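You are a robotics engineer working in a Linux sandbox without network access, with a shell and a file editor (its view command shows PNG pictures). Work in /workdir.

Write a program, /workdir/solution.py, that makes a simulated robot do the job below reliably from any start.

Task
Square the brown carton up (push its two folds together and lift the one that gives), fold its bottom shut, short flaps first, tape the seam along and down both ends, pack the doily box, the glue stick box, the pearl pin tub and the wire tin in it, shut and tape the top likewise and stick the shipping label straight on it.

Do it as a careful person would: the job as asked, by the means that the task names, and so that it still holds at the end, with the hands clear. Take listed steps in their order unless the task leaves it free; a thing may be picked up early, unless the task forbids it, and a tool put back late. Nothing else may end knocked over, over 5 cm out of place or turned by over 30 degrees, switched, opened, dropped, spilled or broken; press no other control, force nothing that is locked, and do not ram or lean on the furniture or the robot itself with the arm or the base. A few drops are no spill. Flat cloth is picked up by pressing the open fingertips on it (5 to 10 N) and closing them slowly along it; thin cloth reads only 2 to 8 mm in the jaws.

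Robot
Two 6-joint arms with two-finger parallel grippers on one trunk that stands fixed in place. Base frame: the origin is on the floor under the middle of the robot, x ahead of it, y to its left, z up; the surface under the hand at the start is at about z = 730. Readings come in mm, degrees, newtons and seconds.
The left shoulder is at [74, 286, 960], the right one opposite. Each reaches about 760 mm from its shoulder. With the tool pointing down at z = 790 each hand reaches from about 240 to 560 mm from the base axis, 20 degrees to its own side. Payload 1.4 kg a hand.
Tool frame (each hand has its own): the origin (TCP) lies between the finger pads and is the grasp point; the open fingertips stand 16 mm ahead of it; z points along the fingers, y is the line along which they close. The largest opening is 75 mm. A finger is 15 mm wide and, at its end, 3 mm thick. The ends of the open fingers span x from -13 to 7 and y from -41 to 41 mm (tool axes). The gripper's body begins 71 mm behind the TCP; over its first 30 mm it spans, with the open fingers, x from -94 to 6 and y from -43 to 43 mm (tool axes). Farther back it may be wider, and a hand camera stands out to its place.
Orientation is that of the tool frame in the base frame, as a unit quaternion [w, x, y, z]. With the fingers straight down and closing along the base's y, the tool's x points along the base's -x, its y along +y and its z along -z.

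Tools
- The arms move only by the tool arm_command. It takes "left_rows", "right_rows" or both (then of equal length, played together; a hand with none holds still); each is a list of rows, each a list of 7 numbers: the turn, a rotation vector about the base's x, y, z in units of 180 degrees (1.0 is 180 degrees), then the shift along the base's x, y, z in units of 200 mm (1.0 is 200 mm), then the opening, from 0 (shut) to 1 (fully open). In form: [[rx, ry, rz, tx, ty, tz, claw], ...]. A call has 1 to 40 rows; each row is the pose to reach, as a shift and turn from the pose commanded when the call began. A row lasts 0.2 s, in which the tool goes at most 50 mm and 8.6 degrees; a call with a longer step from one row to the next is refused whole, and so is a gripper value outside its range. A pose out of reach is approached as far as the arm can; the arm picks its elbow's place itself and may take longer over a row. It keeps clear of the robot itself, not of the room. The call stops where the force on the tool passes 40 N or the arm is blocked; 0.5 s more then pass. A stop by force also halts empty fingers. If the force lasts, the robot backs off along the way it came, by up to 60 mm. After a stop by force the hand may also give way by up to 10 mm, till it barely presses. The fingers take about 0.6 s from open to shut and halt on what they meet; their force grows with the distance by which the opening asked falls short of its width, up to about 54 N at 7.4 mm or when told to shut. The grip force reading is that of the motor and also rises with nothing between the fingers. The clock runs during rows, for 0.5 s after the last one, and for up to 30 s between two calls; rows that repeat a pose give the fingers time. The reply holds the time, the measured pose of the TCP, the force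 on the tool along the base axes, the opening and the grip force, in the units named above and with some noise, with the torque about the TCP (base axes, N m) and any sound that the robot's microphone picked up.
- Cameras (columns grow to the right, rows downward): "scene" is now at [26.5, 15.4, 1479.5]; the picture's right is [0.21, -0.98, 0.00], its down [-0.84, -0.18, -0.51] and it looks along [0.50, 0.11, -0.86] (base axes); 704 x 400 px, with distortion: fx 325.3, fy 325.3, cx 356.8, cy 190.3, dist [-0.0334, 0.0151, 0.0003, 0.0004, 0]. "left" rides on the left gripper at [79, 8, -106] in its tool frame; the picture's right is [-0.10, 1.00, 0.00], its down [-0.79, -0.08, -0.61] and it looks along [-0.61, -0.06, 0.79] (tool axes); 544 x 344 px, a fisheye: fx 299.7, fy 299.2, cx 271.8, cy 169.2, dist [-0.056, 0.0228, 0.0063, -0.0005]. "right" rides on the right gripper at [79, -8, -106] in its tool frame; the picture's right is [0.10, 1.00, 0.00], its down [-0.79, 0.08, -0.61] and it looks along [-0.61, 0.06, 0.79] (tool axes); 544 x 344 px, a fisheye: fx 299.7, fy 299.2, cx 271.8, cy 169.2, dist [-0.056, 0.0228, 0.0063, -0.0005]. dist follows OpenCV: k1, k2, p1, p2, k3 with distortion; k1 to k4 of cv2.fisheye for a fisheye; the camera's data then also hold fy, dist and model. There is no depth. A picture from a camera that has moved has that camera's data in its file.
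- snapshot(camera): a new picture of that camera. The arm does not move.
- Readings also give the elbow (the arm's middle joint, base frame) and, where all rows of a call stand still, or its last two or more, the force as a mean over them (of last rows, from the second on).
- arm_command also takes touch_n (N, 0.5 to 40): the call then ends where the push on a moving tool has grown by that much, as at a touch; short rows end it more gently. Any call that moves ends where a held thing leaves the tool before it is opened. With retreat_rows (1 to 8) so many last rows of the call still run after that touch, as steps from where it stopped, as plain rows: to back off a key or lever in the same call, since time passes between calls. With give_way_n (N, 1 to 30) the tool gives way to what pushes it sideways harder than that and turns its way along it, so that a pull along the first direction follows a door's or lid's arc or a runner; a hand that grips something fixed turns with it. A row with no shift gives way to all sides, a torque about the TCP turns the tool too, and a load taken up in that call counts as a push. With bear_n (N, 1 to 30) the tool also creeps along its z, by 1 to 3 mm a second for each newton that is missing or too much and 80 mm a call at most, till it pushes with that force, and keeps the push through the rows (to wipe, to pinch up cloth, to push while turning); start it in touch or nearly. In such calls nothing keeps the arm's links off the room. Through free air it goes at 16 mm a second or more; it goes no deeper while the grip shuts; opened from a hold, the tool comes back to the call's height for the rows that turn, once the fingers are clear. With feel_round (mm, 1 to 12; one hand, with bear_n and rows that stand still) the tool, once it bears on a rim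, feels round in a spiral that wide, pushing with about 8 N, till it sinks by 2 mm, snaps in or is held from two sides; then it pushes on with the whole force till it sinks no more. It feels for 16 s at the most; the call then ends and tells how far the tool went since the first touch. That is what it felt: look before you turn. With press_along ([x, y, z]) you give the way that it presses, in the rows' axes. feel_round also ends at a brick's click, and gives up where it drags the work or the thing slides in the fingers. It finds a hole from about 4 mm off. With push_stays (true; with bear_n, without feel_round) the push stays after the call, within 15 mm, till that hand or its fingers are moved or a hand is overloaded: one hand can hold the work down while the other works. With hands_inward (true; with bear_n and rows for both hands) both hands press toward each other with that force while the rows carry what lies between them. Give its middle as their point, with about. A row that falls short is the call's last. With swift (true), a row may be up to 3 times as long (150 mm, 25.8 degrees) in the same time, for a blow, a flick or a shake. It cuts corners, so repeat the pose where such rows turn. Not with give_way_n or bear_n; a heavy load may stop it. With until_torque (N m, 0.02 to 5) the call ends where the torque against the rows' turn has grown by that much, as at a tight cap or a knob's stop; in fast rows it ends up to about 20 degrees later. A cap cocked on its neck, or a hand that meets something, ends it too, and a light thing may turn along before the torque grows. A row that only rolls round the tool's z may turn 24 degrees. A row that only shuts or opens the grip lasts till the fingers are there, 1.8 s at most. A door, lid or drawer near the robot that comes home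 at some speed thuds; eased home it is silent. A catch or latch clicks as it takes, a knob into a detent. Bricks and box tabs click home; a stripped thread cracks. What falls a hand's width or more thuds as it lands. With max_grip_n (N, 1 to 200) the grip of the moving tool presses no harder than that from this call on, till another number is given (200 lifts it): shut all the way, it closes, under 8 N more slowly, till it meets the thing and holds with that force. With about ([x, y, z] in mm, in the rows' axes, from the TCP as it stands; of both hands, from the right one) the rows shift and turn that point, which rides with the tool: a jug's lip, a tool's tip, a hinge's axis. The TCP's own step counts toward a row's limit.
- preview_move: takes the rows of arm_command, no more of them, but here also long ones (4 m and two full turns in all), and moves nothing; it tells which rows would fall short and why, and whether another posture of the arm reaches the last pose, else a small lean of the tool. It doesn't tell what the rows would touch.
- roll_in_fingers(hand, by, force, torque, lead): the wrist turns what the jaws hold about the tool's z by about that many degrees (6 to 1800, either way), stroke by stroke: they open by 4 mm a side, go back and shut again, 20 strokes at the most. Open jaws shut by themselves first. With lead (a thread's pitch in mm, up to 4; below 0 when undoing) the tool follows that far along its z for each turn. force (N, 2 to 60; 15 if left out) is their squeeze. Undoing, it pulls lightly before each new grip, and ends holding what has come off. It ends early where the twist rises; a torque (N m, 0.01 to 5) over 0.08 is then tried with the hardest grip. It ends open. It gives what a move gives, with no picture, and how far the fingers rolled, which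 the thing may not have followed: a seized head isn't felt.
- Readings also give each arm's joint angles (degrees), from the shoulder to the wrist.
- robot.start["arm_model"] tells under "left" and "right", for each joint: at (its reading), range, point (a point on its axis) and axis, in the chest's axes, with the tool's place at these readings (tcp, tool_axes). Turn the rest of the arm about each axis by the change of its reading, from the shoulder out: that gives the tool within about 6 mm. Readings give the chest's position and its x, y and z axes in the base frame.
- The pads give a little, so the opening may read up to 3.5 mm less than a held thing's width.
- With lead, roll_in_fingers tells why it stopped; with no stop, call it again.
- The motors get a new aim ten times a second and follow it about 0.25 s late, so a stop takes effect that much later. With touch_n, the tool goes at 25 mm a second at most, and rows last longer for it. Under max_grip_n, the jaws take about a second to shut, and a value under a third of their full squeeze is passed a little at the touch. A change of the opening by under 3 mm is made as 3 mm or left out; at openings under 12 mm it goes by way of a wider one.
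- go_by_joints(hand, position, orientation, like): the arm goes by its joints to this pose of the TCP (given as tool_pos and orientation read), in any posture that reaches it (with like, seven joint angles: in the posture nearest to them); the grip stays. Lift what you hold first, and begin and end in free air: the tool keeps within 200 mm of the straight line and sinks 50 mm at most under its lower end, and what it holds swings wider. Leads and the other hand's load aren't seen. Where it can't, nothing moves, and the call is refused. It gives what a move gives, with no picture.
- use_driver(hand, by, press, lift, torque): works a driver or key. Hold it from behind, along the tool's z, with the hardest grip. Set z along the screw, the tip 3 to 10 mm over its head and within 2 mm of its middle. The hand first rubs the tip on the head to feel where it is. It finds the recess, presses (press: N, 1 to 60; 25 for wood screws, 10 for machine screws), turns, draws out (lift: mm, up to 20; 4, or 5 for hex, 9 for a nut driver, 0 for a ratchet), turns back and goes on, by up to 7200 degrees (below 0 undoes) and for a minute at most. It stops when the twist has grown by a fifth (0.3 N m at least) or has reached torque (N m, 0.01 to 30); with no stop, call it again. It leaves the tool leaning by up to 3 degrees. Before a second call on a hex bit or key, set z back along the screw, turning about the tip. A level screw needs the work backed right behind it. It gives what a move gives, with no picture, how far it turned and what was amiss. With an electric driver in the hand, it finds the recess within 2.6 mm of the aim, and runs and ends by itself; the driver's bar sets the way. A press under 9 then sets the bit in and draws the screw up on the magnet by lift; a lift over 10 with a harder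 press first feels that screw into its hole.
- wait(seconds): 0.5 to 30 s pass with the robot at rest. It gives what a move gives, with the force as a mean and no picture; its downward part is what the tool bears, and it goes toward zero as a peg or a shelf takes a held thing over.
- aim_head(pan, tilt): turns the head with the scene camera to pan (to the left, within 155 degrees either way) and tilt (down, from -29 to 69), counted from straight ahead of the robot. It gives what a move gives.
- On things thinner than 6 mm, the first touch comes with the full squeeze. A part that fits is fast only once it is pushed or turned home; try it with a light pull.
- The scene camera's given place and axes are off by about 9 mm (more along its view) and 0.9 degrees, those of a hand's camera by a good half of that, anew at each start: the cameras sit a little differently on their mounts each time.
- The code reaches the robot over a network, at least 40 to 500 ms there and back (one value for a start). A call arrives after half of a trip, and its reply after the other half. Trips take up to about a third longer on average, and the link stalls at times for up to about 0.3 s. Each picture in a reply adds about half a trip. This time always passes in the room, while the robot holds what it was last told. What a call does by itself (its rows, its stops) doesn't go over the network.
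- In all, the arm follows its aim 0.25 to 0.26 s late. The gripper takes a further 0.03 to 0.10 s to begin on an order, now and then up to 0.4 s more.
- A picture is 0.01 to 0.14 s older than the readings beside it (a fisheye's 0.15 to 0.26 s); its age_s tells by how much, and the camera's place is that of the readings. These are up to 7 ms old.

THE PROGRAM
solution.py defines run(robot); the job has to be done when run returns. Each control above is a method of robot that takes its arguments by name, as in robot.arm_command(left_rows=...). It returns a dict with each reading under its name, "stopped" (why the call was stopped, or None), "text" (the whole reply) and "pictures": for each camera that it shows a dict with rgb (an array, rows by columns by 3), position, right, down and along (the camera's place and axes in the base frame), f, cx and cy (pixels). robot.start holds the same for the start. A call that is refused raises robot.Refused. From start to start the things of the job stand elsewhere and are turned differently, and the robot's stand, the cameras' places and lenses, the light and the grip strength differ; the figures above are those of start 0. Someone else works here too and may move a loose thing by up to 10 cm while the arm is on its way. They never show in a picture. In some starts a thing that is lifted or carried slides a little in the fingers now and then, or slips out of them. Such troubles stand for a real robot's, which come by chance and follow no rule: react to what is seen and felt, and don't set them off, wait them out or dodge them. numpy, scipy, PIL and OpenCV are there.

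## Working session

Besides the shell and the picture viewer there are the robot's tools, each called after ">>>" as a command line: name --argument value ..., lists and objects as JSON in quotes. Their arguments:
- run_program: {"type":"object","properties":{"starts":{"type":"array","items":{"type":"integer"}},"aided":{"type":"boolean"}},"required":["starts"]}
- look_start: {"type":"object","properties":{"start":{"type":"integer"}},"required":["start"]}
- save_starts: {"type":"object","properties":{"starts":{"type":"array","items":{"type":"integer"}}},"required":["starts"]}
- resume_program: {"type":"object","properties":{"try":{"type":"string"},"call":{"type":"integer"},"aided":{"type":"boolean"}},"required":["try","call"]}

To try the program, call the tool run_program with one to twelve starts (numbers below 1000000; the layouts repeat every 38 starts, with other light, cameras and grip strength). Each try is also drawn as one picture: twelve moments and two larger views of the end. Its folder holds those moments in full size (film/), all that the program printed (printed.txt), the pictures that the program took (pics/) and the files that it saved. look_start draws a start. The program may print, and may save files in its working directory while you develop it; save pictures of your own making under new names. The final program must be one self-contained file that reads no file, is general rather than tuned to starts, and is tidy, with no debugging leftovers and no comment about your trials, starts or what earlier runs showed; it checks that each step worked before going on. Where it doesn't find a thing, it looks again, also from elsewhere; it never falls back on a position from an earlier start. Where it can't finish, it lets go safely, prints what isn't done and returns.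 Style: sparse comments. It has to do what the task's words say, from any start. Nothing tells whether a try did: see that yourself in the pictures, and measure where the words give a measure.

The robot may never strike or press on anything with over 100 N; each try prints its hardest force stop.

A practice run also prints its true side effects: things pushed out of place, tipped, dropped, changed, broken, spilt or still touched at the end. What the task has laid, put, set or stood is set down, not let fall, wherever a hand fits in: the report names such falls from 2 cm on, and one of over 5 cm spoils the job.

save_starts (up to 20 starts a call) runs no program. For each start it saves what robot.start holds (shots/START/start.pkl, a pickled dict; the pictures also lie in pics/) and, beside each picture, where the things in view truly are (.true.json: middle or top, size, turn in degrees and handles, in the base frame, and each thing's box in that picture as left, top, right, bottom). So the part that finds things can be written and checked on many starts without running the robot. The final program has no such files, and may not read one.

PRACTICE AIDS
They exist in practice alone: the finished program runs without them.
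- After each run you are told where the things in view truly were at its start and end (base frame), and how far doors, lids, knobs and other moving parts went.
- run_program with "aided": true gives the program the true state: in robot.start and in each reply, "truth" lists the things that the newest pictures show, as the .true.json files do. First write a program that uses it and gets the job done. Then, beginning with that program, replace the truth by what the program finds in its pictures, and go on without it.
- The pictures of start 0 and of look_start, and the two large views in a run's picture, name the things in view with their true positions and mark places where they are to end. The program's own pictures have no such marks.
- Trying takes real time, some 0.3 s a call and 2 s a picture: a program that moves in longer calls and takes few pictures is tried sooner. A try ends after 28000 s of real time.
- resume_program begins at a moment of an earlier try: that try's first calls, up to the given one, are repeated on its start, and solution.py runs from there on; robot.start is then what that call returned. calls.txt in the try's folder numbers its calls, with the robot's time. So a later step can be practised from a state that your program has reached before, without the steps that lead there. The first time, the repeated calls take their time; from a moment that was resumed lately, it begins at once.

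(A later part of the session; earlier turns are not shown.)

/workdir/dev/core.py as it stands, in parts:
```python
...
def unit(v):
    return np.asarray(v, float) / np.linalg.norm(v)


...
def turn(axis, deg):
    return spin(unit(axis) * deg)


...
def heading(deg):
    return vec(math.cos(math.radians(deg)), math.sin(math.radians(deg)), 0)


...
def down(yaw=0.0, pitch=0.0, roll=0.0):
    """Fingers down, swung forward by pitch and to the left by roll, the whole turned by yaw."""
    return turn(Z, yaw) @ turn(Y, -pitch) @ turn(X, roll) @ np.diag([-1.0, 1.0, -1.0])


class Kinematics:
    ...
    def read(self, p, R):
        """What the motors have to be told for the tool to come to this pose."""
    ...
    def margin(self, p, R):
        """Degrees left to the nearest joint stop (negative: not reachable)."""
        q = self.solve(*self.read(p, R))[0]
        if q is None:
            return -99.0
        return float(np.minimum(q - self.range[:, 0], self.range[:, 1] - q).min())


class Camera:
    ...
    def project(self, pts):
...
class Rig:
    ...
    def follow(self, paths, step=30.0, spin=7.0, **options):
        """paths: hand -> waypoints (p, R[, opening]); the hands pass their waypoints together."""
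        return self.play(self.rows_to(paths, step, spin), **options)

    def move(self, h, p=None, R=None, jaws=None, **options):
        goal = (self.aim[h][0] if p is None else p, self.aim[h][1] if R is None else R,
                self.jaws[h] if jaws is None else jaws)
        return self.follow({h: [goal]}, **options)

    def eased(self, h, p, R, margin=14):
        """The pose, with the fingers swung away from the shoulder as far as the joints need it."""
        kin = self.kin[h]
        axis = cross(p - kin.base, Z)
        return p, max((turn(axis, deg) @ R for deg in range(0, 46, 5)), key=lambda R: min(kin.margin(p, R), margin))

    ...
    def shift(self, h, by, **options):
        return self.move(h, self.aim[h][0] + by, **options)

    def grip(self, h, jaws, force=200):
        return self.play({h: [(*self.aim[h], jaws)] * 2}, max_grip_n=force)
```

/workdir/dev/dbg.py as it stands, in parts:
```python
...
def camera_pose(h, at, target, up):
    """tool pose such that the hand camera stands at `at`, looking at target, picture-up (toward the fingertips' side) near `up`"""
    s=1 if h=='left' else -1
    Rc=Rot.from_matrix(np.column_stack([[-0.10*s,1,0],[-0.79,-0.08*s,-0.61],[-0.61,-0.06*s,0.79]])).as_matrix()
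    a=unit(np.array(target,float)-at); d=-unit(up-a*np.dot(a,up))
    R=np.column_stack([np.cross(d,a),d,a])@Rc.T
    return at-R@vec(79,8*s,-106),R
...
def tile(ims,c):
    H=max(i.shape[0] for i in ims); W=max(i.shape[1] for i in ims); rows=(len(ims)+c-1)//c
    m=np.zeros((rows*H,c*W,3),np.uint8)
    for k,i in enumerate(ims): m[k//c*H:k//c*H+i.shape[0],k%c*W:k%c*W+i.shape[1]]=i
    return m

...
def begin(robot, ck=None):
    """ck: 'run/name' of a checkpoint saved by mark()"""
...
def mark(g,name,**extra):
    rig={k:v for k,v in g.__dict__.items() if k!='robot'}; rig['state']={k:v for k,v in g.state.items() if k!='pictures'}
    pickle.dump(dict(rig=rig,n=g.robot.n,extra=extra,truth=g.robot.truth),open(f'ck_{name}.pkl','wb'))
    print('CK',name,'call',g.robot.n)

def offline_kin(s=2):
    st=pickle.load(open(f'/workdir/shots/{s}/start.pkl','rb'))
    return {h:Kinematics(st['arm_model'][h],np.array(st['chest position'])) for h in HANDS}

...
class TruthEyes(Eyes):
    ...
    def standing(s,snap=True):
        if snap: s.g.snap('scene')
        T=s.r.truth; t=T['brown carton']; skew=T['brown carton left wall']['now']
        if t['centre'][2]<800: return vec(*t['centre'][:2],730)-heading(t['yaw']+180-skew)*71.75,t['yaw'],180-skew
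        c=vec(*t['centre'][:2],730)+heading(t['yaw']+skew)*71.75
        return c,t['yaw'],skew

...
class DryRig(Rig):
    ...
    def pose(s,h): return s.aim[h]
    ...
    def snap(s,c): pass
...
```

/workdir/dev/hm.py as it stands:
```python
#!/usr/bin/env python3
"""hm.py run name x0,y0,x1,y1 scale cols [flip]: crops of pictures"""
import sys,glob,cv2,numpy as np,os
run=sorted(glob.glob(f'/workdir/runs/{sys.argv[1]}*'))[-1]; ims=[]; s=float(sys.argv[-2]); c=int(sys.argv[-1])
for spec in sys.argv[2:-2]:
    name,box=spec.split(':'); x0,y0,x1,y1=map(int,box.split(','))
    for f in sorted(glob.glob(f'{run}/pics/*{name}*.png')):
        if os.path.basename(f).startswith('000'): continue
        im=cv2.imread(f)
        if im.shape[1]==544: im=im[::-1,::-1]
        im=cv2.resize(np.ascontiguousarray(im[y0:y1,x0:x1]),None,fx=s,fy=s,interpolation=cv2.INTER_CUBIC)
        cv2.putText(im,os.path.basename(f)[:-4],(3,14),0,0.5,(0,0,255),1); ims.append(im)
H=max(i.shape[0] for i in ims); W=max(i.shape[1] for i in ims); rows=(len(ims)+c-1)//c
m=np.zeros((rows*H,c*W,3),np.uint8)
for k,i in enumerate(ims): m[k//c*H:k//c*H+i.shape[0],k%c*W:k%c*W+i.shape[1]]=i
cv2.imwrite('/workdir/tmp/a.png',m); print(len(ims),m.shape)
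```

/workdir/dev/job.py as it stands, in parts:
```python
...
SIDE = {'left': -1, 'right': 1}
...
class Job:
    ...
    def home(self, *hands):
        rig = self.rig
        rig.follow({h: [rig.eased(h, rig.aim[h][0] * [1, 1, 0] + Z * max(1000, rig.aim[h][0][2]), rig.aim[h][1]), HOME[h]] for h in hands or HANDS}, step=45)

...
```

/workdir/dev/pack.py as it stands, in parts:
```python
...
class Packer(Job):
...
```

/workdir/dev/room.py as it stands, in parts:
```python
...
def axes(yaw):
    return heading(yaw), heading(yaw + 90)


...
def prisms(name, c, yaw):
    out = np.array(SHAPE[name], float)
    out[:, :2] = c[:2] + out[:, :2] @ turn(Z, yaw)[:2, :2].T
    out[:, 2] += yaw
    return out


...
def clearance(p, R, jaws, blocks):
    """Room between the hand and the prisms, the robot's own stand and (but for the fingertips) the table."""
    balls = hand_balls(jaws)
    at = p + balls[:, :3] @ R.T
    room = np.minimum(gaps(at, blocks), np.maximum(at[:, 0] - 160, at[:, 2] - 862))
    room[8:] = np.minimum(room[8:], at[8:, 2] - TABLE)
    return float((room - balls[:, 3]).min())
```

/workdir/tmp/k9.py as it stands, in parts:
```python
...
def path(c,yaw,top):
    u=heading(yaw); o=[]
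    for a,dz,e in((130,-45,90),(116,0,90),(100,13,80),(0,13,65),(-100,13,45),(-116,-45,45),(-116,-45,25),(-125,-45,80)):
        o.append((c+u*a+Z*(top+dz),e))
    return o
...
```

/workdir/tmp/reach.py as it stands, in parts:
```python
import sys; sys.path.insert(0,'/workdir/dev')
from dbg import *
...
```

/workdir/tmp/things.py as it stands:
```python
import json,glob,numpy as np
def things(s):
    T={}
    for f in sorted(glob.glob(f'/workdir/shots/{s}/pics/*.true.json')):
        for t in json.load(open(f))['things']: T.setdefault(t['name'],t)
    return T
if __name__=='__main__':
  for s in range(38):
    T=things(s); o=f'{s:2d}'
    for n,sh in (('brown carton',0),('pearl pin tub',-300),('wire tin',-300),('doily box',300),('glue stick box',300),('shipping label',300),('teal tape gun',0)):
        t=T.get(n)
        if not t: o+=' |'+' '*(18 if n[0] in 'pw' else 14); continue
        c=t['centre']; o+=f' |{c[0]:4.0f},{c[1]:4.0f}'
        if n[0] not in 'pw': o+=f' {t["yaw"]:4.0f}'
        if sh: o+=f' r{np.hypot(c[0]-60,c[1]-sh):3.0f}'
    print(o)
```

View /workdir/tmp/a.png

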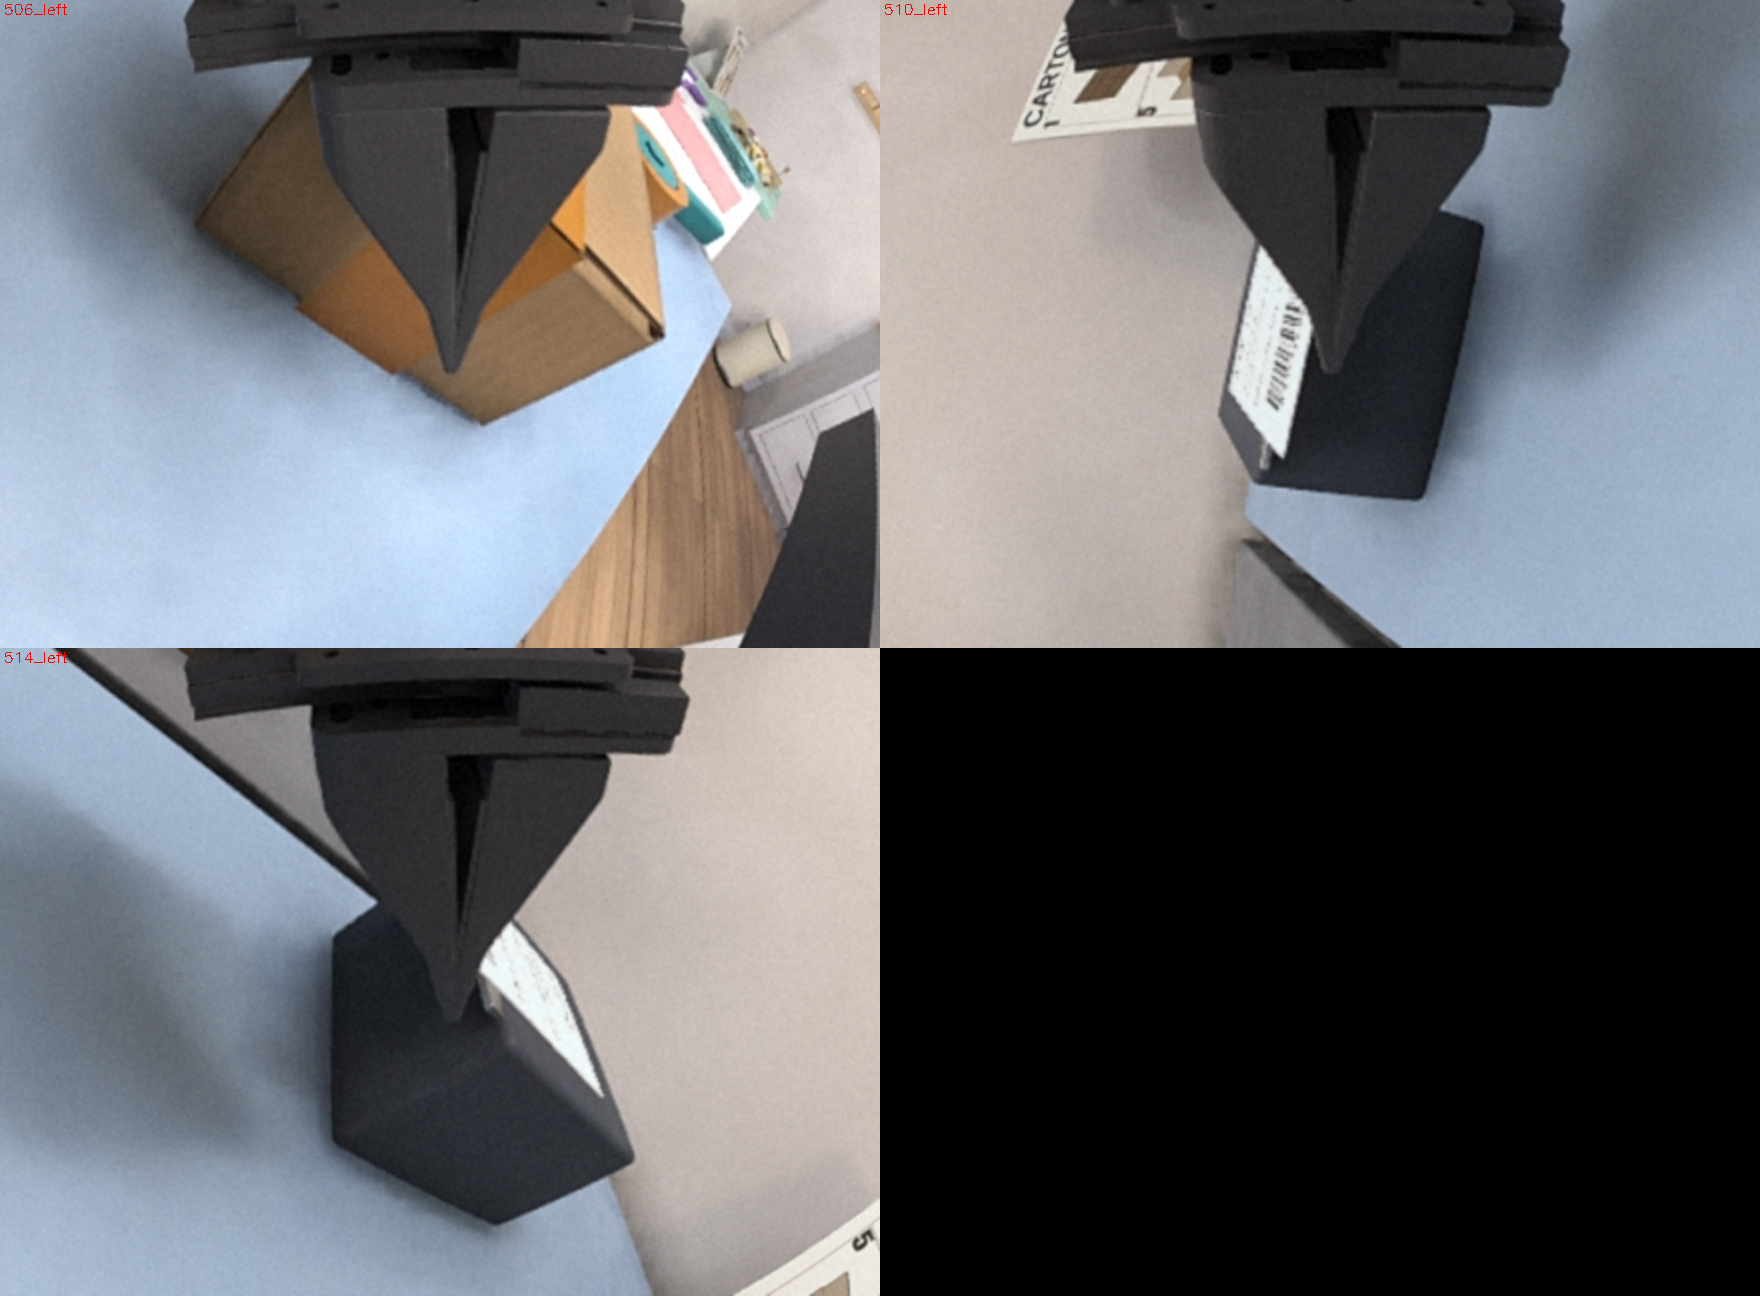

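```bash
cd /workdir; cat > solution.py <<'E'
import sys; sys.path.insert(0,'/workdir/dev'); sys.path.insert(0,'/workdir/tmp')
from dbg import *
from pack import *
def best(g,h,c,yaw,B):
    u,v=axes(yaw); s=SIDE[h]; o=[]; t=c+u*s*103+Z*47
    rng=np.random.default_rng(0)
    for k in range(1500):
        at=t+u*s*rng.uniform(110,220)+v*rng.uniform(-130,130)+Z*rng.uniform(20,150)
        d=unit(t+rng.normal(0,25,3)-at); up=turn(d,rng.uniform(0,360))@unit(Z-d*d[2]); p,R=camera_pose(h,at,at+d,up)
        m=min(g.kin[h].margin(p,R),clearance(p,R,75,B))
        if m>10: o.append((abs(unit(t-at)@u)/np.linalg.norm(t-at)**1.5*1e3,p,R))
    return max(o,key=lambda x:x[0])[1:]
def run(robot):
    robot,g,ex=begin(robot,CK); robot.quiet=2; robot.strict=True
    e=TruthEyes(g); j=Packer(g,e); j.mark=lambda n: mark(g,n)
    c,yaw,_=e.standing(); u,v=axes(yaw)
    B=np.vstack([prisms(CARTON,c,yaw)*[1,1,1,1,1,1,H],prisms(GUN,vec(458,-372,0),63),prisms(GLUE,vec(346,247,0),-36)]); ims=[]
    for h in HANDS:
        w=best(g,h,c,yaw,B)
        g.follow({h:[(*g.eased(h,w[0]+Z*150,w[1]),75),w]},step=45); cam=g.snap(h); j.home(h)
        a,b=np.meshgrid(np.arange(-80,80,.25),np.arange(110,-10,-.25))
        px=cam.project(c+u*SIDE[h]*103.5+v*a[...,None]+Z*b[...,None]).astype(np.float32)
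        im=cv2.remap(np.ascontiguousarray(cam.rgb[...,::-1]),px[...,0],px[...,1],cv2.INTER_CUBIC); im=cv2.convertScaleAbs(im,alpha=1.6)
        for z in range(0,101,10): cv2.putText(im,f'-{z}',(0,int((110-z)*4)+4),0,0.5,(255,255,255),1)
        ims.append(im)
    cv2.imwrite('walls.png',tile(ims,2))
CK,H='072/toptaped',0.6
E
```

```text
(no output)
```

>>> resume_program --try "runs/072_start2" --call 440 --aided true

```text
start 2: the program ran to its end; ended at 766 s after 9 calls; force stops 0; side effects: none; picture: runs/074_start2/film.png
truly, at the start (base frame, mm): brown carton middle [386.0, 0.0, 732.0], turned -88.0 degrees; doily box middle [496.0, 194.0, 746.0], turned -64.0 degrees; brown carton inside top [347.0, -1.0, 803.0], turned -88.0 degrees; glue stick box middle [346.0, 247.0, 741.0], turned -36.0 degrees; pearl pin tub middle [630.0, -142.0, 747.0], turned 127.0 degrees; wire tin middle [788.0, -315.0, 743.0], turned 159.0 degrees; shipping label middle [539.0, 330.0, 805.0], turned -91.0 degrees; doily ruffle middle [202.0, 558.0, 769.0], turned -16.0 degrees; doily ruffle middle [285.0, 574.0, 769.0], turned 31.0 degrees; doily ruffle middle [186.0, 643.0, 769.0], turned -157.0 degrees; doily ruffle middle [268.0, 659.0, 769.0], turned -110.0 degrees; ribbon bow middle [390.0, 595.0, 762.0], turned 101.0 degrees; teal tape gun middle [497.0, -400.0, 759.0], turned 16.0 degrees; pick board middle [277.0, 617.0, 743.0], turned -79.0 degrees; doily ruffle middle [351.0, 675.0, 769.0], turned -63.0 degrees; brown carton right bottom flap middle [315.0, -173.0, 734.0], turned to -0.0 degrees (shut 90.0, open 0.0)
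truly, at the end (base frame, mm): brown carton middle [477.0, 3.0, 777.0], turned -46.0 degrees; shipping label middle [539.0, 330.0, 805.0], turned -91.0 degrees; doily ruffle middle [285.0, 574.0, 769.0], turned 31.0 degrees; doily ruffle middle [202.0, 558.0, 769.0], turned -16.0 degrees; teal tape gun middle [458.0, -372.0, 759.0], turned 63.0 degrees; ribbon bow middle [390.0, 595.0, 762.0], turned 101.0 degrees; pick board middle [277.0, 617.0, 743.0], turned -79.0 degrees; doily ruffle middle [268.0, 659.0, 769.0], turned -110.0 degrees; doily ruffle middle [186.0, 643.0, 769.0], turned -157.0 degrees; label feeder middle [565.0, 330.0, 767.0], turned -91.0 degrees; doily ruffle middle [351.0, 675.0, 769.0], turned -63.0 degrees; brown carton back wall middle [378.0, -102.0, 777.0], turned to 92.5 degrees (shut 90.0, open 0.0); brown carton back top flap middle [404.0, -77.0, 823.0], turned to 90.2 degrees (shut 90.0, open 0.0); brown carton right top flap middle [473.0, -98.0, 819.0], turned to 90.8 degrees (shut 90.0, open 0.0); brown carton right wall middle [499.0, -123.0, 777.0], turned to 87.5 degrees (shut 90.0, open 0.0); brown carton left wall middle [356.0, 23.0, 777.0], turned to 87.5 degrees (shut 90.0, open 0.0)
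truly, parts that move: brown carton right bottom flap turns from 90 (shut) to 0 (open) degrees: -0 at the start, -0 to -0 on the way, -0 at the end; brown carton back wall turns from 90 (shut) to 0 (open) degrees: 92.5 at the start, 92.5 to 92.5 on the way, 92.5 at the end; brown carton back top flap turns from 90 (shut) to 0 (open) degrees: 90.2 at the start, 90.2 to 90.2 on the way, 90.2 at the end; brown carton right top flap turns from 90 (shut) to 0 (open) degrees: 90.8 at the start, 90.8 to 90.8 on the way, 90.8 at the end; brown carton right wall turns from 90 (shut) to 0 (open) degrees: 87.5 at the start, 87.5 to 87.5 on the way, 87.5 at the end; brown carton left wall turns from 90 (shut) to 0 (open) degrees: 87.5 at the start, 87.5 to 87.5 on the way, 87.5 at the end; brown carton left top flap turns from 90 (shut) to 0 (open) degrees: 89.9 at the start, 89.9 to 89.9 on the way, 89.9 at the end; brown carton front top flap turns from 90 (shut) to 0 (open) degrees: 90.3 at the start, 90.3 to 90.3 on the way, 90.3 at the end
```

```bash
cd /workdir; cp solution.py tmp/walls.py; sed -i "s#^CK,H=.*#CK,H='067/open',1#" solution.py
```

```text
(no output)
```

>>> resume_program --try "runs/067_start2" --call 224 --aided true

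```text
start 2: the program ran to its end; ended at 400 s after 9 calls; force stops 0; side effects: none; picture: runs/075_start2/film.png
truly, at the start (base frame, mm): brown carton middle [386.0, 0.0, 732.0], turned -88.0 degrees; doily box middle [496.0, 194.0, 746.0], turned -64.0 degrees; brown carton inside top [347.0, -1.0, 803.0], turned -88.0 degrees; glue stick box middle [346.0, 247.0, 741.0], turned -36.0 degrees; pearl pin tub middle [630.0, -142.0, 747.0], turned 127.0 degrees; wire tin middle [788.0, -315.0, 743.0], turned 159.0 degrees; shipping label middle [539.0, 330.0, 805.0], turned -91.0 degrees; doily ruffle middle [202.0, 558.0, 769.0], turned -16.0 degrees; doily ruffle middle [285.0, 574.0, 769.0], turned 31.0 degrees; doily ruffle middle [186.0, 643.0, 769.0], turned -157.0 degrees; doily ruffle middle [268.0, 659.0, 769.0], turned -110.0 degrees; ribbon bow middle [390.0, 595.0, 762.0], turned 101.0 degrees; teal tape gun middle [497.0, -400.0, 759.0], turned 16.0 degrees; pick board middle [277.0, 617.0, 743.0], turned -79.0 degrees; doily ruffle middle [351.0, 675.0, 769.0], turned -63.0 degrees; brown carton right bottom flap middle [315.0, -173.0, 734.0], turned to -0.0 degrees (shut 90.0, open 0.0)
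truly, at the end (base frame, mm): brown carton middle [403.0, 48.0, 777.0], turned -46.0 degrees; doily box middle [496.0, 194.0, 746.0], turned -64.0 degrees; brown carton inside top [352.0, -2.0, 738.0], turned -46.0 degrees; glue stick box middle [346.0, 247.0, 741.0], turned -36.0 degrees; pearl pin tub middle [630.0, -142.0, 747.0], turned 127.0 degrees; wire tin middle [788.0, -315.0, 743.0], turned 159.0 degrees; shipping label middle [539.0, 330.0, 805.0], turned -91.0 degrees; doily ruffle middle [285.0, 574.0, 769.0], turned 31.0 degrees; doily ruffle middle [202.0, 558.0, 769.0], turned -16.0 degrees; teal tape gun middle [458.0, -373.0, 759.0], turned 63.0 degrees; ribbon bow middle [390.0, 595.0, 762.0], turned 101.0 degrees; brown carton left top flap middle [283.0, 68.0, 855.0], turned to 0.0 degrees (shut 90.0, open 0.0); pick board middle [277.0, 617.0, 743.0], turned -79.0 degrees; doily ruffle middle [268.0, 659.0, 769.0], turned -110.0 degrees; doily ruffle middle [186.0, 643.0, 769.0], turned -157.0 degrees; label feeder middle [565.0, 330.0, 767.0], turned -91.0 degrees
truly, parts that move: brown carton right bottom flap turns from 90 (shut) to 0 (open) degrees: -0 at the start, -0 to 89.9 on the way, 89.9 at the end; brown carton left top flap turns from 90 (shut) to 0 (open) degrees: 0 at the start, 0 to 0 on the way, 0 at the end; brown carton left wall turns from 90 (shut) to 0 (open) degrees: 87.5 at the start, 87.5 to 87.5 on the way, 87.5 at the end; brown carton left bottom flap turns from 90 (shut) to 0 (open) degrees: 89.9 at the start, 89.9 to 89.9 on the way, 89.9 at the end; brown carton front bottom flap turns from 90 (shut) to 0 (open) degrees: 90.2 at the start, 90.2 to 90.2 on the way, 90.2 at the end; brown carton front top flap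 turns from 90 (shut) to 0 (open) degrees: 0.6 at the start, 0.6 to 0.6 on the way, 0.6 at the end; brown carton back bottom flap turns from 90 (shut) to 0 (open) degrees: 90.1 at the start, 90.1 to 90.1 on the way, 90.1 at the end; brown carton back wall turns from 90 (shut) to 0 (open) degrees: 92.5 at the start, 92.5 to 92.5 on the way, 92.5 at the end
```

```bash
cd /workdir; python3 -c "
import cv2,numpy as np
cv2.imwrite('tmp/a.png',np.vstack([cv2.imread(f'runs/{r}_start2/walls.png') for r in ('075','074')]))"
```

```text
(no output)
```

View /workdir/tmp/a.png

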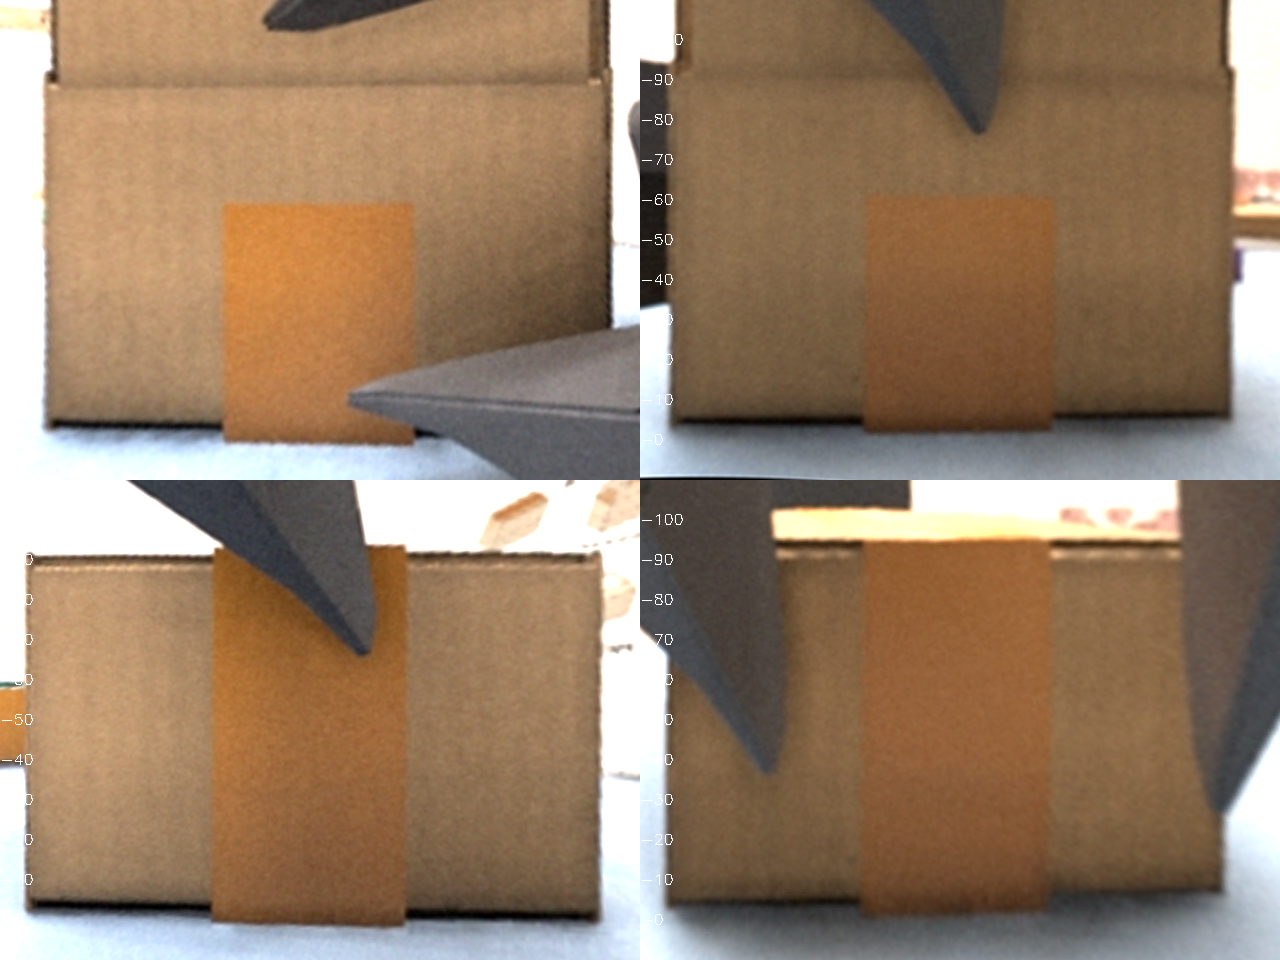

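```bash
cd /workdir; cat > solution.py <<'E'
import sys; sys.path.insert(0,'/workdir/dev'); sys.path.insert(0,'/workdir/tmp')
from dbg import *
from pack import *
def side(way,pitch,s=1): return down(way,pitch)@turn(Z,90*s)
def lab(robot):
    t=robot.truth[LABEL]; print('   label',t['centre'],t['yaw'],t['tilt'],t.get('foot_top_z'),t['size'])
def run(robot):
    robot,g,ex=begin(robot,'072/toptaped'); robot.quiet=0; robot.strict=True
    e=TruthEyes(g); j=Packer(g,e); j.mark=lambda n: mark(g,n)
    try:
        c,yaw=e.find(LABEL); way=yaw+90; d=heading(way); R=side(way,72)
        tip=c+Z*75-d*41; p=tip-R[:,2]*16
        g.follow({'left':[(p-d*70+Z*90,R,26),(p-d*50+Z*14,R)]}); g.snap('left')
        g.move('left',p+(p-d*50+Z*14-g.pose('left')[0])*0.7,step=8); print(g.pose('left')[0]-p); g.snap('left')
        g.grip('left',0); g.snap('left'); g.snap('scene'); lab(robot); mark(g,'pinched')
        g.shift('left',Z*8-d*20,step=6); g.snap('left'); g.snap('scene'); lab(robot)
        g.shift('left',Z*20-d*50,step=8); g.snap('left'); g.snap('scene'); lab(robot)
        g.shift('left',Z*50-d*30,step=10); g.snap('left'); g.snap('scene'); lab(robot); mark(g,'label')
        p,R=g.pose('left'); at=p+d*50
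        w=camera_pose('right',at+vec(-30,-260,30),at,Z*-1); print(g.kin['right'].margin(*w))
    except Halt: g.snap('scene')
if __name__=='__main__':
    K=offline_kin()
    sys.path.insert(0,'tmp'); from things import things
    for s in range(38):
        t=things(s)[LABEL]; d=heading(t['yaw']+90); o=[]
        for pitch in (60,66,72,80):
          for sd in (1,-1):
            R=side(t['yaw']+90,pitch,sd); p=t['centre']-d*41-R[:,2]*16
            o.append(round(min(K['left'].margin(p,R),K['left'].margin(p-d*45+Z*14,R))))
        if s%3==0 or min(o[4:6])<8: print(s,o)
E
python3 solution.py
```

```text
0 [17, 12, 9, 0, -8, -18, -28, -38]
1 [20, 18, 11, 7, -5, -9, -24, -28]
2 [15, 19, 4, 10, -13, -7, -32, -26]
3 [-3, -99, 1, -99, 7, -99, 15, -99]
4 [25, 20, 16, 9, 1, -7, -17, -25]
5 [11, 38, 13, 34, 2, 20, -18, 0]
6 [10, 42, 12, 37, 6, 23, -13, 4]
7 [13, 5, 7, -9, -11, -29, -33, -50]
8 [3, 1, -11, -15, -33, -37, -54, -58]
9 [-13, 35, -9, 30, -3, 25, -1, 20]
10 [10, 6, 1, -8, -18, -28, -39, -48]
11 [2, 7, -15, -2, -37, -22, -57, -44]
12 [10, 32, 12, 30, -5, 17, -26, -4]
13 [24, 36, 18, 24, 4, 11, -13, -6]
15 [26, 18, 19, 8, 4, -8, -15, -27]
16 [2, 8, -14, 0, -36, -20, -56, -42]
17 [11, 31, 12, 29, -5, 16, -26, -5]
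18 [9, 9, -2, -3, -20, -21, -41, -42]
19 [-2, -2, -21, -22, -44, -45, -64, -65]
20 [17, 18, 6, 8, -11, -8, -30, -27]
21 [10, 11, -1, 1, -19, -18, -40, -38]
22 [5, 2, -6, -15, -27, -36, -48, -57]
23 [32, 12, 30, 13, 16, -4, -5, -25]
24 [1, 27, 4, 25, -10, 16, -35, -5]
25 [31, 26, 21, 15, 6, 0, -11, -18]
26 [29, 29, 17, 17, 3, 3, -14, -15]
27 [21, 31, 13, 23, -2, 8, -21, -10]
28 [14, 34, 14, 30, -2, 15, -21, -4]
29 [17, 6, 15, -5, -2, -25, -24, -46]
30 [10, 50, 12, 47, 16, 35, 3, 17]
31 [9, 5, 0, -10, -20, -30, -41, -51]
32 [16, 27, 8, 24, -10, 9, -30, -12]
33 [20, 27, 9, 19, -6, 4, -25, -15]
34 [11, 11, 0, 0, -19, -18, -39, -38]
35 [34, 24, 23, 16, 9, 1, -9, -17]
36 [2, 7, -15, -2, -37, -22, -57, -44]
37 [20, 18, 11, 7, -5, -9, -24, -28]
```

```bash
cd /workdir; cat > tmp/labk.py <<'E'
import sys; sys.path.insert(0,'/workdir/dev'); sys.path.insert(0,'/workdir/tmp')
from dbg import *
from things import things
K=offline_kin()
def side(way,pitch,s=1): return down(way,pitch)@turn(Z,90*s)
for pitch in (55,62,70):
  print(pitch)
  for dl in (-90,-75,-60,-45,-30,0,30,45,60,75,90):
    o=''
    for sd in (1,-1):
      r=''
      for s in range(38):
        t=things(s)[LABEL]; u,v=axes(t['yaw']+90); way=t['yaw']+90+dl; d=heading(way)
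        R=side(way,pitch,sd); p=t['centre']-u*45-v*np.clip(dl,-45,45)*0.5-R[:,2]*12
        m=min(K['left'].margin(p,R),K['left'].margin(p-d*45+Z*14,R),K['left'].margin(p-u*60+Z*50,R))
        r+=str(int(min(9,m//3))) if m>0 else '.'
      R=side(-45+dl,pitch,sd); p=vec(427,-50,835)-heading(-45)*45-heading(45)*26-R[:,2]*12
      o+=f' {r} put {K["left"].margin(p,R):3.0f}'
    print(f'{dl:4d}',o)
E
python3 tmp/labk.py
```

```text
55
 -90  ...................................... put -33 .......3..0....0......09.....6.0...... put -99
 -75  ...................................... put -59 96..9..97.92...91.671499.7...9.9..5926 put  28
 -60  ...................................... put -36 999.9..99.99.3.99.999999.992.9.9069999 put  35
 -45  .......................1.............. put -12 999.97599.9989.999999999699998.9999999 put  41
 -30  10..2..1..0....4.......5.2...2.0...3.0 put   7 899.9995777999.99996996799999597999999 put  52
   0  565.82241.3027.8023.5329.9963623463906 put  34 456.6991092299.6393.630298999291993725 put  31
  30  99979899869669895697999929998999799969 put  49 ..19.78..8.1539.15..0...1..46.8.43..1. put   3
  45  99999999969989999999999949999999999999 put  39 ...8.23..5..2.7..2......1...1.4....... put -17
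  60  99998998999999959999999.87999599999499 put  34 ...4.....3....2....................... put -43
  75  ..8..99.592998..9956564.9..99.92995.9. put  19 ...................................... put -52
  90  .....99..9.19...29......9...7.5.6...1. put -99 ...................................... put -28
62
 -90  ...................................... put -26 .......0...............8.....3........ put -99
 -75  ...................................... put -54 84..8..85.7....8..34.268.6...8.7..28.4 put  26
 -60  ...................................... put -35 888.8..88.88...98.888889.980.9.8.48988 put  28
 -45  .......................2.............. put  -8 998.96388.9878.987989998499887.9889989 put  35
 -30  21..3..0..0....4.......4.30..0.0...4.1 put  10 799.9884666989.79885995589999395999999 put  48
   0  453.7333..1.3807.31.4109.88644313529.5 put  33 244.5990.90099.4191.42.387899090872704 put  31
  30  99879679749449894486988809997999598949 put  45 ..29.56..7..349..3..10..0.055.9.34.... put   6
  45  89998998858979989798998829999898999899 put  33 ...8.33..4..3.7..3..........2.4.0..... put -13
  60  88897996878899938988888.66899398998288 put  27 ...5.....4....3....................... put -42
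  75  ..65.89.39.887..8824331.8..88.9.883.8. put  15 ...0.................................. put -47
  90  .....88..9..8....8......8...5.5.4..... put -99 ...................................... put -21
70
 -90  ...................................... put -15 .......................5.............. put -99
 -75  ...................................... put -48 50..5..51.3....5...0..36.4...5.4...5.0 put  18
 -60  ...................................... put -30 555.6..55.56...65.555558.65..6.5.05665 put  20
 -45  ...............0.......0.....0.....0.. put  -1 876.93.76.7546.955666667097556.7566957 put  29
 -30  .2..1.............1.00...32.......13.2 put  14 689.8663434769.57674984159986164687878 put  36
   0  ...1123.....0222.......6.320104....4.. put  15 .....89..8..749..6.....071246.9.42.1.. put  14
  30  897892276.83098830748776.9963668267939 put  40 .019..0..1...49...0.21....21..5..11..0 put  11
  45  66796885605769957665765516799595796676 put  27 ...8.22......07............13.5.2..... put  -6
  60  555949935655869.5855555.53568.95765.55 put  19 ...6..........5...............1....... put -40
  75  ..29.66..9.565..66.0....6..55.7.55..5. put   6 ...2..........0....................... put -38
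  90  .....55..6..5....5......5...2...0..... put -99 ...................................... put -16
```

```bash
cd /workdir; python3 - <<'E'
s=open('solution.py').read()
s=s.replace("way=yaw+90; d=heading(way); R=side(way,72)\n        tip=c+Z*75-d*41; p=tip-R[:,2]*16","u,v=axes(yaw+90); way=yaw+130; d=heading(way); R=side(way,64)\n        tip=c+Z*75-u*45-v*15; p=tip-R[:,2]*13")
s=s.replace("Z*8-d*20","Z*8-u*20").replace("Z*20-d*50","Z*20-u*40").replace("Z*50-d*30","Z*50-u*10-v*60")
s=s[:s.index("        p,R=g.pose('left'); at")]+"    except Halt: g.snap('scene')\n"
open('solution.py','w').write(s)
E
```

```text
(no output)
```

>>> resume_program --try "runs/072_start2" --call 440 --aided true

```text
start 2: the program ran to its end; ended at 767 s after 24 calls; force stops 0; side effects: kit label is still touched; picture: runs/076_start2/film.png
truly, at the start (base frame, mm): brown carton middle [386.0, 0.0, 732.0], turned -88.0 degrees; doily box middle [496.0, 194.0, 746.0], turned -64.0 degrees; brown carton inside top [347.0, -1.0, 803.0], turned -88.0 degrees; glue stick box middle [346.0, 247.0, 741.0], turned -36.0 degrees; pearl pin tub middle [630.0, -142.0, 747.0], turned 127.0 degrees; wire tin middle [788.0, -315.0, 743.0], turned 159.0 degrees; shipping label middle [539.0, 330.0, 805.0], turned -91.0 degrees; doily ruffle middle [202.0, 558.0, 769.0], turned -16.0 degrees; doily ruffle middle [285.0, 574.0, 769.0], turned 31.0 degrees; doily ruffle middle [186.0, 643.0, 769.0], turned -157.0 degrees; doily ruffle middle [268.0, 659.0, 769.0], turned -110.0 degrees; ribbon bow middle [390.0, 595.0, 762.0], turned 101.0 degrees; teal tape gun middle [497.0, -400.0, 759.0], turned 16.0 degrees; pick board middle [277.0, 617.0, 743.0], turned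 -79.0 degrees; doily ruffle middle [351.0, 675.0, 769.0], turned -63.0 degrees; brown carton right bottom flap middle [315.0, -173.0, 734.0], turned to -0.0 degrees (shut 90.0, open 0.0)
truly, at the end (base frame, mm): brown carton middle [477.0, 3.0, 777.0], turned -46.0 degrees; shipping label middle [461.0, 267.0, 849.0], turned -84.0 degrees; label feeder middle [565.0, 330.0, 767.0], turned -91.0 degrees; brown carton left wall middle [356.0, 23.0, 777.0], turned to 87.5 degrees (shut 90.0, open 0.0); brown carton left top flap middle [382.0, -2.0, 819.0], turned to 89.9 degrees (shut 90.0, open 0.0); brown carton front top flap middle [451.0, -22.0, 823.0], turned to 90.3 degrees (shut 90.0, open 0.0); brown carton left bottom flap middle [382.0, -2.0, 735.0], turned to 89.7 degrees (shut 90.0, open 0.0); teal tape gun middle [458.0, -372.0, 759.0], turned 63.0 degrees; brown carton back top flap middle [404.0, -77.0, 823.0], turned to 90.2 degrees (shut 90.0, open 0.0); brown carton right top flap middle [473.0, -98.0, 819.0], turned to 90.8 degrees (shut 90.0, open 0.0); brown carton back bottom flap middle [404.0, -77.0, 732.0], turned to 90.0 degrees (shut 90.0, open 0.0); brown carton back wall middle [378.0, -102.0, 777.0], turned to 92.5 degrees (shut 90.0, open 0.0); ribbon bow middle [390.0, 595.0, 762.0], turned 101.0 degrees; doily ruffle middle [202.0, 558.0, 769.0], turned -16.0 degrees; brown carton right wall middle [499.0, -123.0, 777.0], turned to 87.5 degrees (shut 90.0, open 0.0); pick board middle [277.0, 617.0, 743.0], turned -79.0 degrees
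truly, parts that move: brown carton right bottom flap turns from 90 (shut) to 0 (open) degrees: -0 at the start, -0 to -0 on the way, -0 at the end; brown carton back wall turns from 90 (shut) to 0 (open) degrees: 92.5 at the start, 92.5 to 92.5 on the way, 92.5 at the end; brown carton back top flap turns from 90 (shut) to 0 (open) degrees: 90.2 at the start, 90.2 to 90.2 on the way, 90.2 at the end; brown carton right top flap turns from 90 (shut) to 0 (open) degrees: 90.8 at the start, 90.8 to 90.8 on the way, 90.8 at the end; brown carton right wall turns from 90 (shut) to 0 (open) degrees: 87.5 at the start, 87.5 to 87.5 on the way, 87.5 at the end; brown carton left wall turns from 90 (shut) to 0 (open) degrees: 87.5 at the start, 87.5 to 87.5 on the way, 87.5 at the end; brown carton left top flap turns from 90 (shut) to 0 (open) degrees: 89.9 at the start, 89.9 to 89.9 on the way, 89.9 at the end; brown carton front top flap turns from 90 (shut) to 0 (open) degrees: 90.3 at the start, 90.3 to 90.3 on the way, 90.3 at the end
  #441 aim_ {'pan': 25.0, 'tilt': 58.0}   
  #443 arm_  L [453.7 273.5 823.3] F[-0.5 -1.3  1.5] o26.8 g0.0   
  #444 wait {'seconds': 0.5}   
  #446 arm_  L [489.8 303.9 805.6] F[-1.2  0.2  1.1] o26.8 g0.0   
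[ 0.6 -5.1 -1.6]
  #447 wait {'seconds': 0.5}   
  #449 arm_ {'max_grip_n': 200} L [491.8 304.6 813. ] F[-1.2 -2.3  4.6] o0.2 g55.8   
  #450 wait {'seconds': 0.5}   
   label [540.0, 331.0, 813.0] -91.0 0 [805.0, 821.0] [76.0, 114.0, 0.0]
CK pinched call 452
  #453 arm_  L [472.  305.1 814.7] F[ 0.2  0.4 -1.7] o0.2 g56.2   
  #454 wait {'seconds': 0.5}   
   label [520.0, 333.0, 812.0] -92.0 15 [803.0, 821.0] [76.0, 114.0, 0.0]
  #457 arm_  L [431.6 306.7 833.2] F[ 1.9 -1.1 -1.4] o0.2 g55.9   
  #458 wait {'seconds': 0.5}   
   label [479.0, 333.0, 822.0] -90.0 15 [805.0, 840.0] [76.0, 114.0, 0.0]
  #461 arm_  L [422.5 248.7 884.8] F[ 1.2  0.8 -1.3] o0.2 g56.5   
  #462 wait {'seconds': 0.5}   
   label [461.0, 267.0, 849.0] -84.0 40 [810.0, 888.0] [76.0, 114.0, 0.0]
CK label call 464
```

```bash
cd /workdir; python3 dev/hm.py 076 left:100,40,450,320 scene:230,70,460,260 1.25 4
```

```text
12 (1050, 1752, 3)
```

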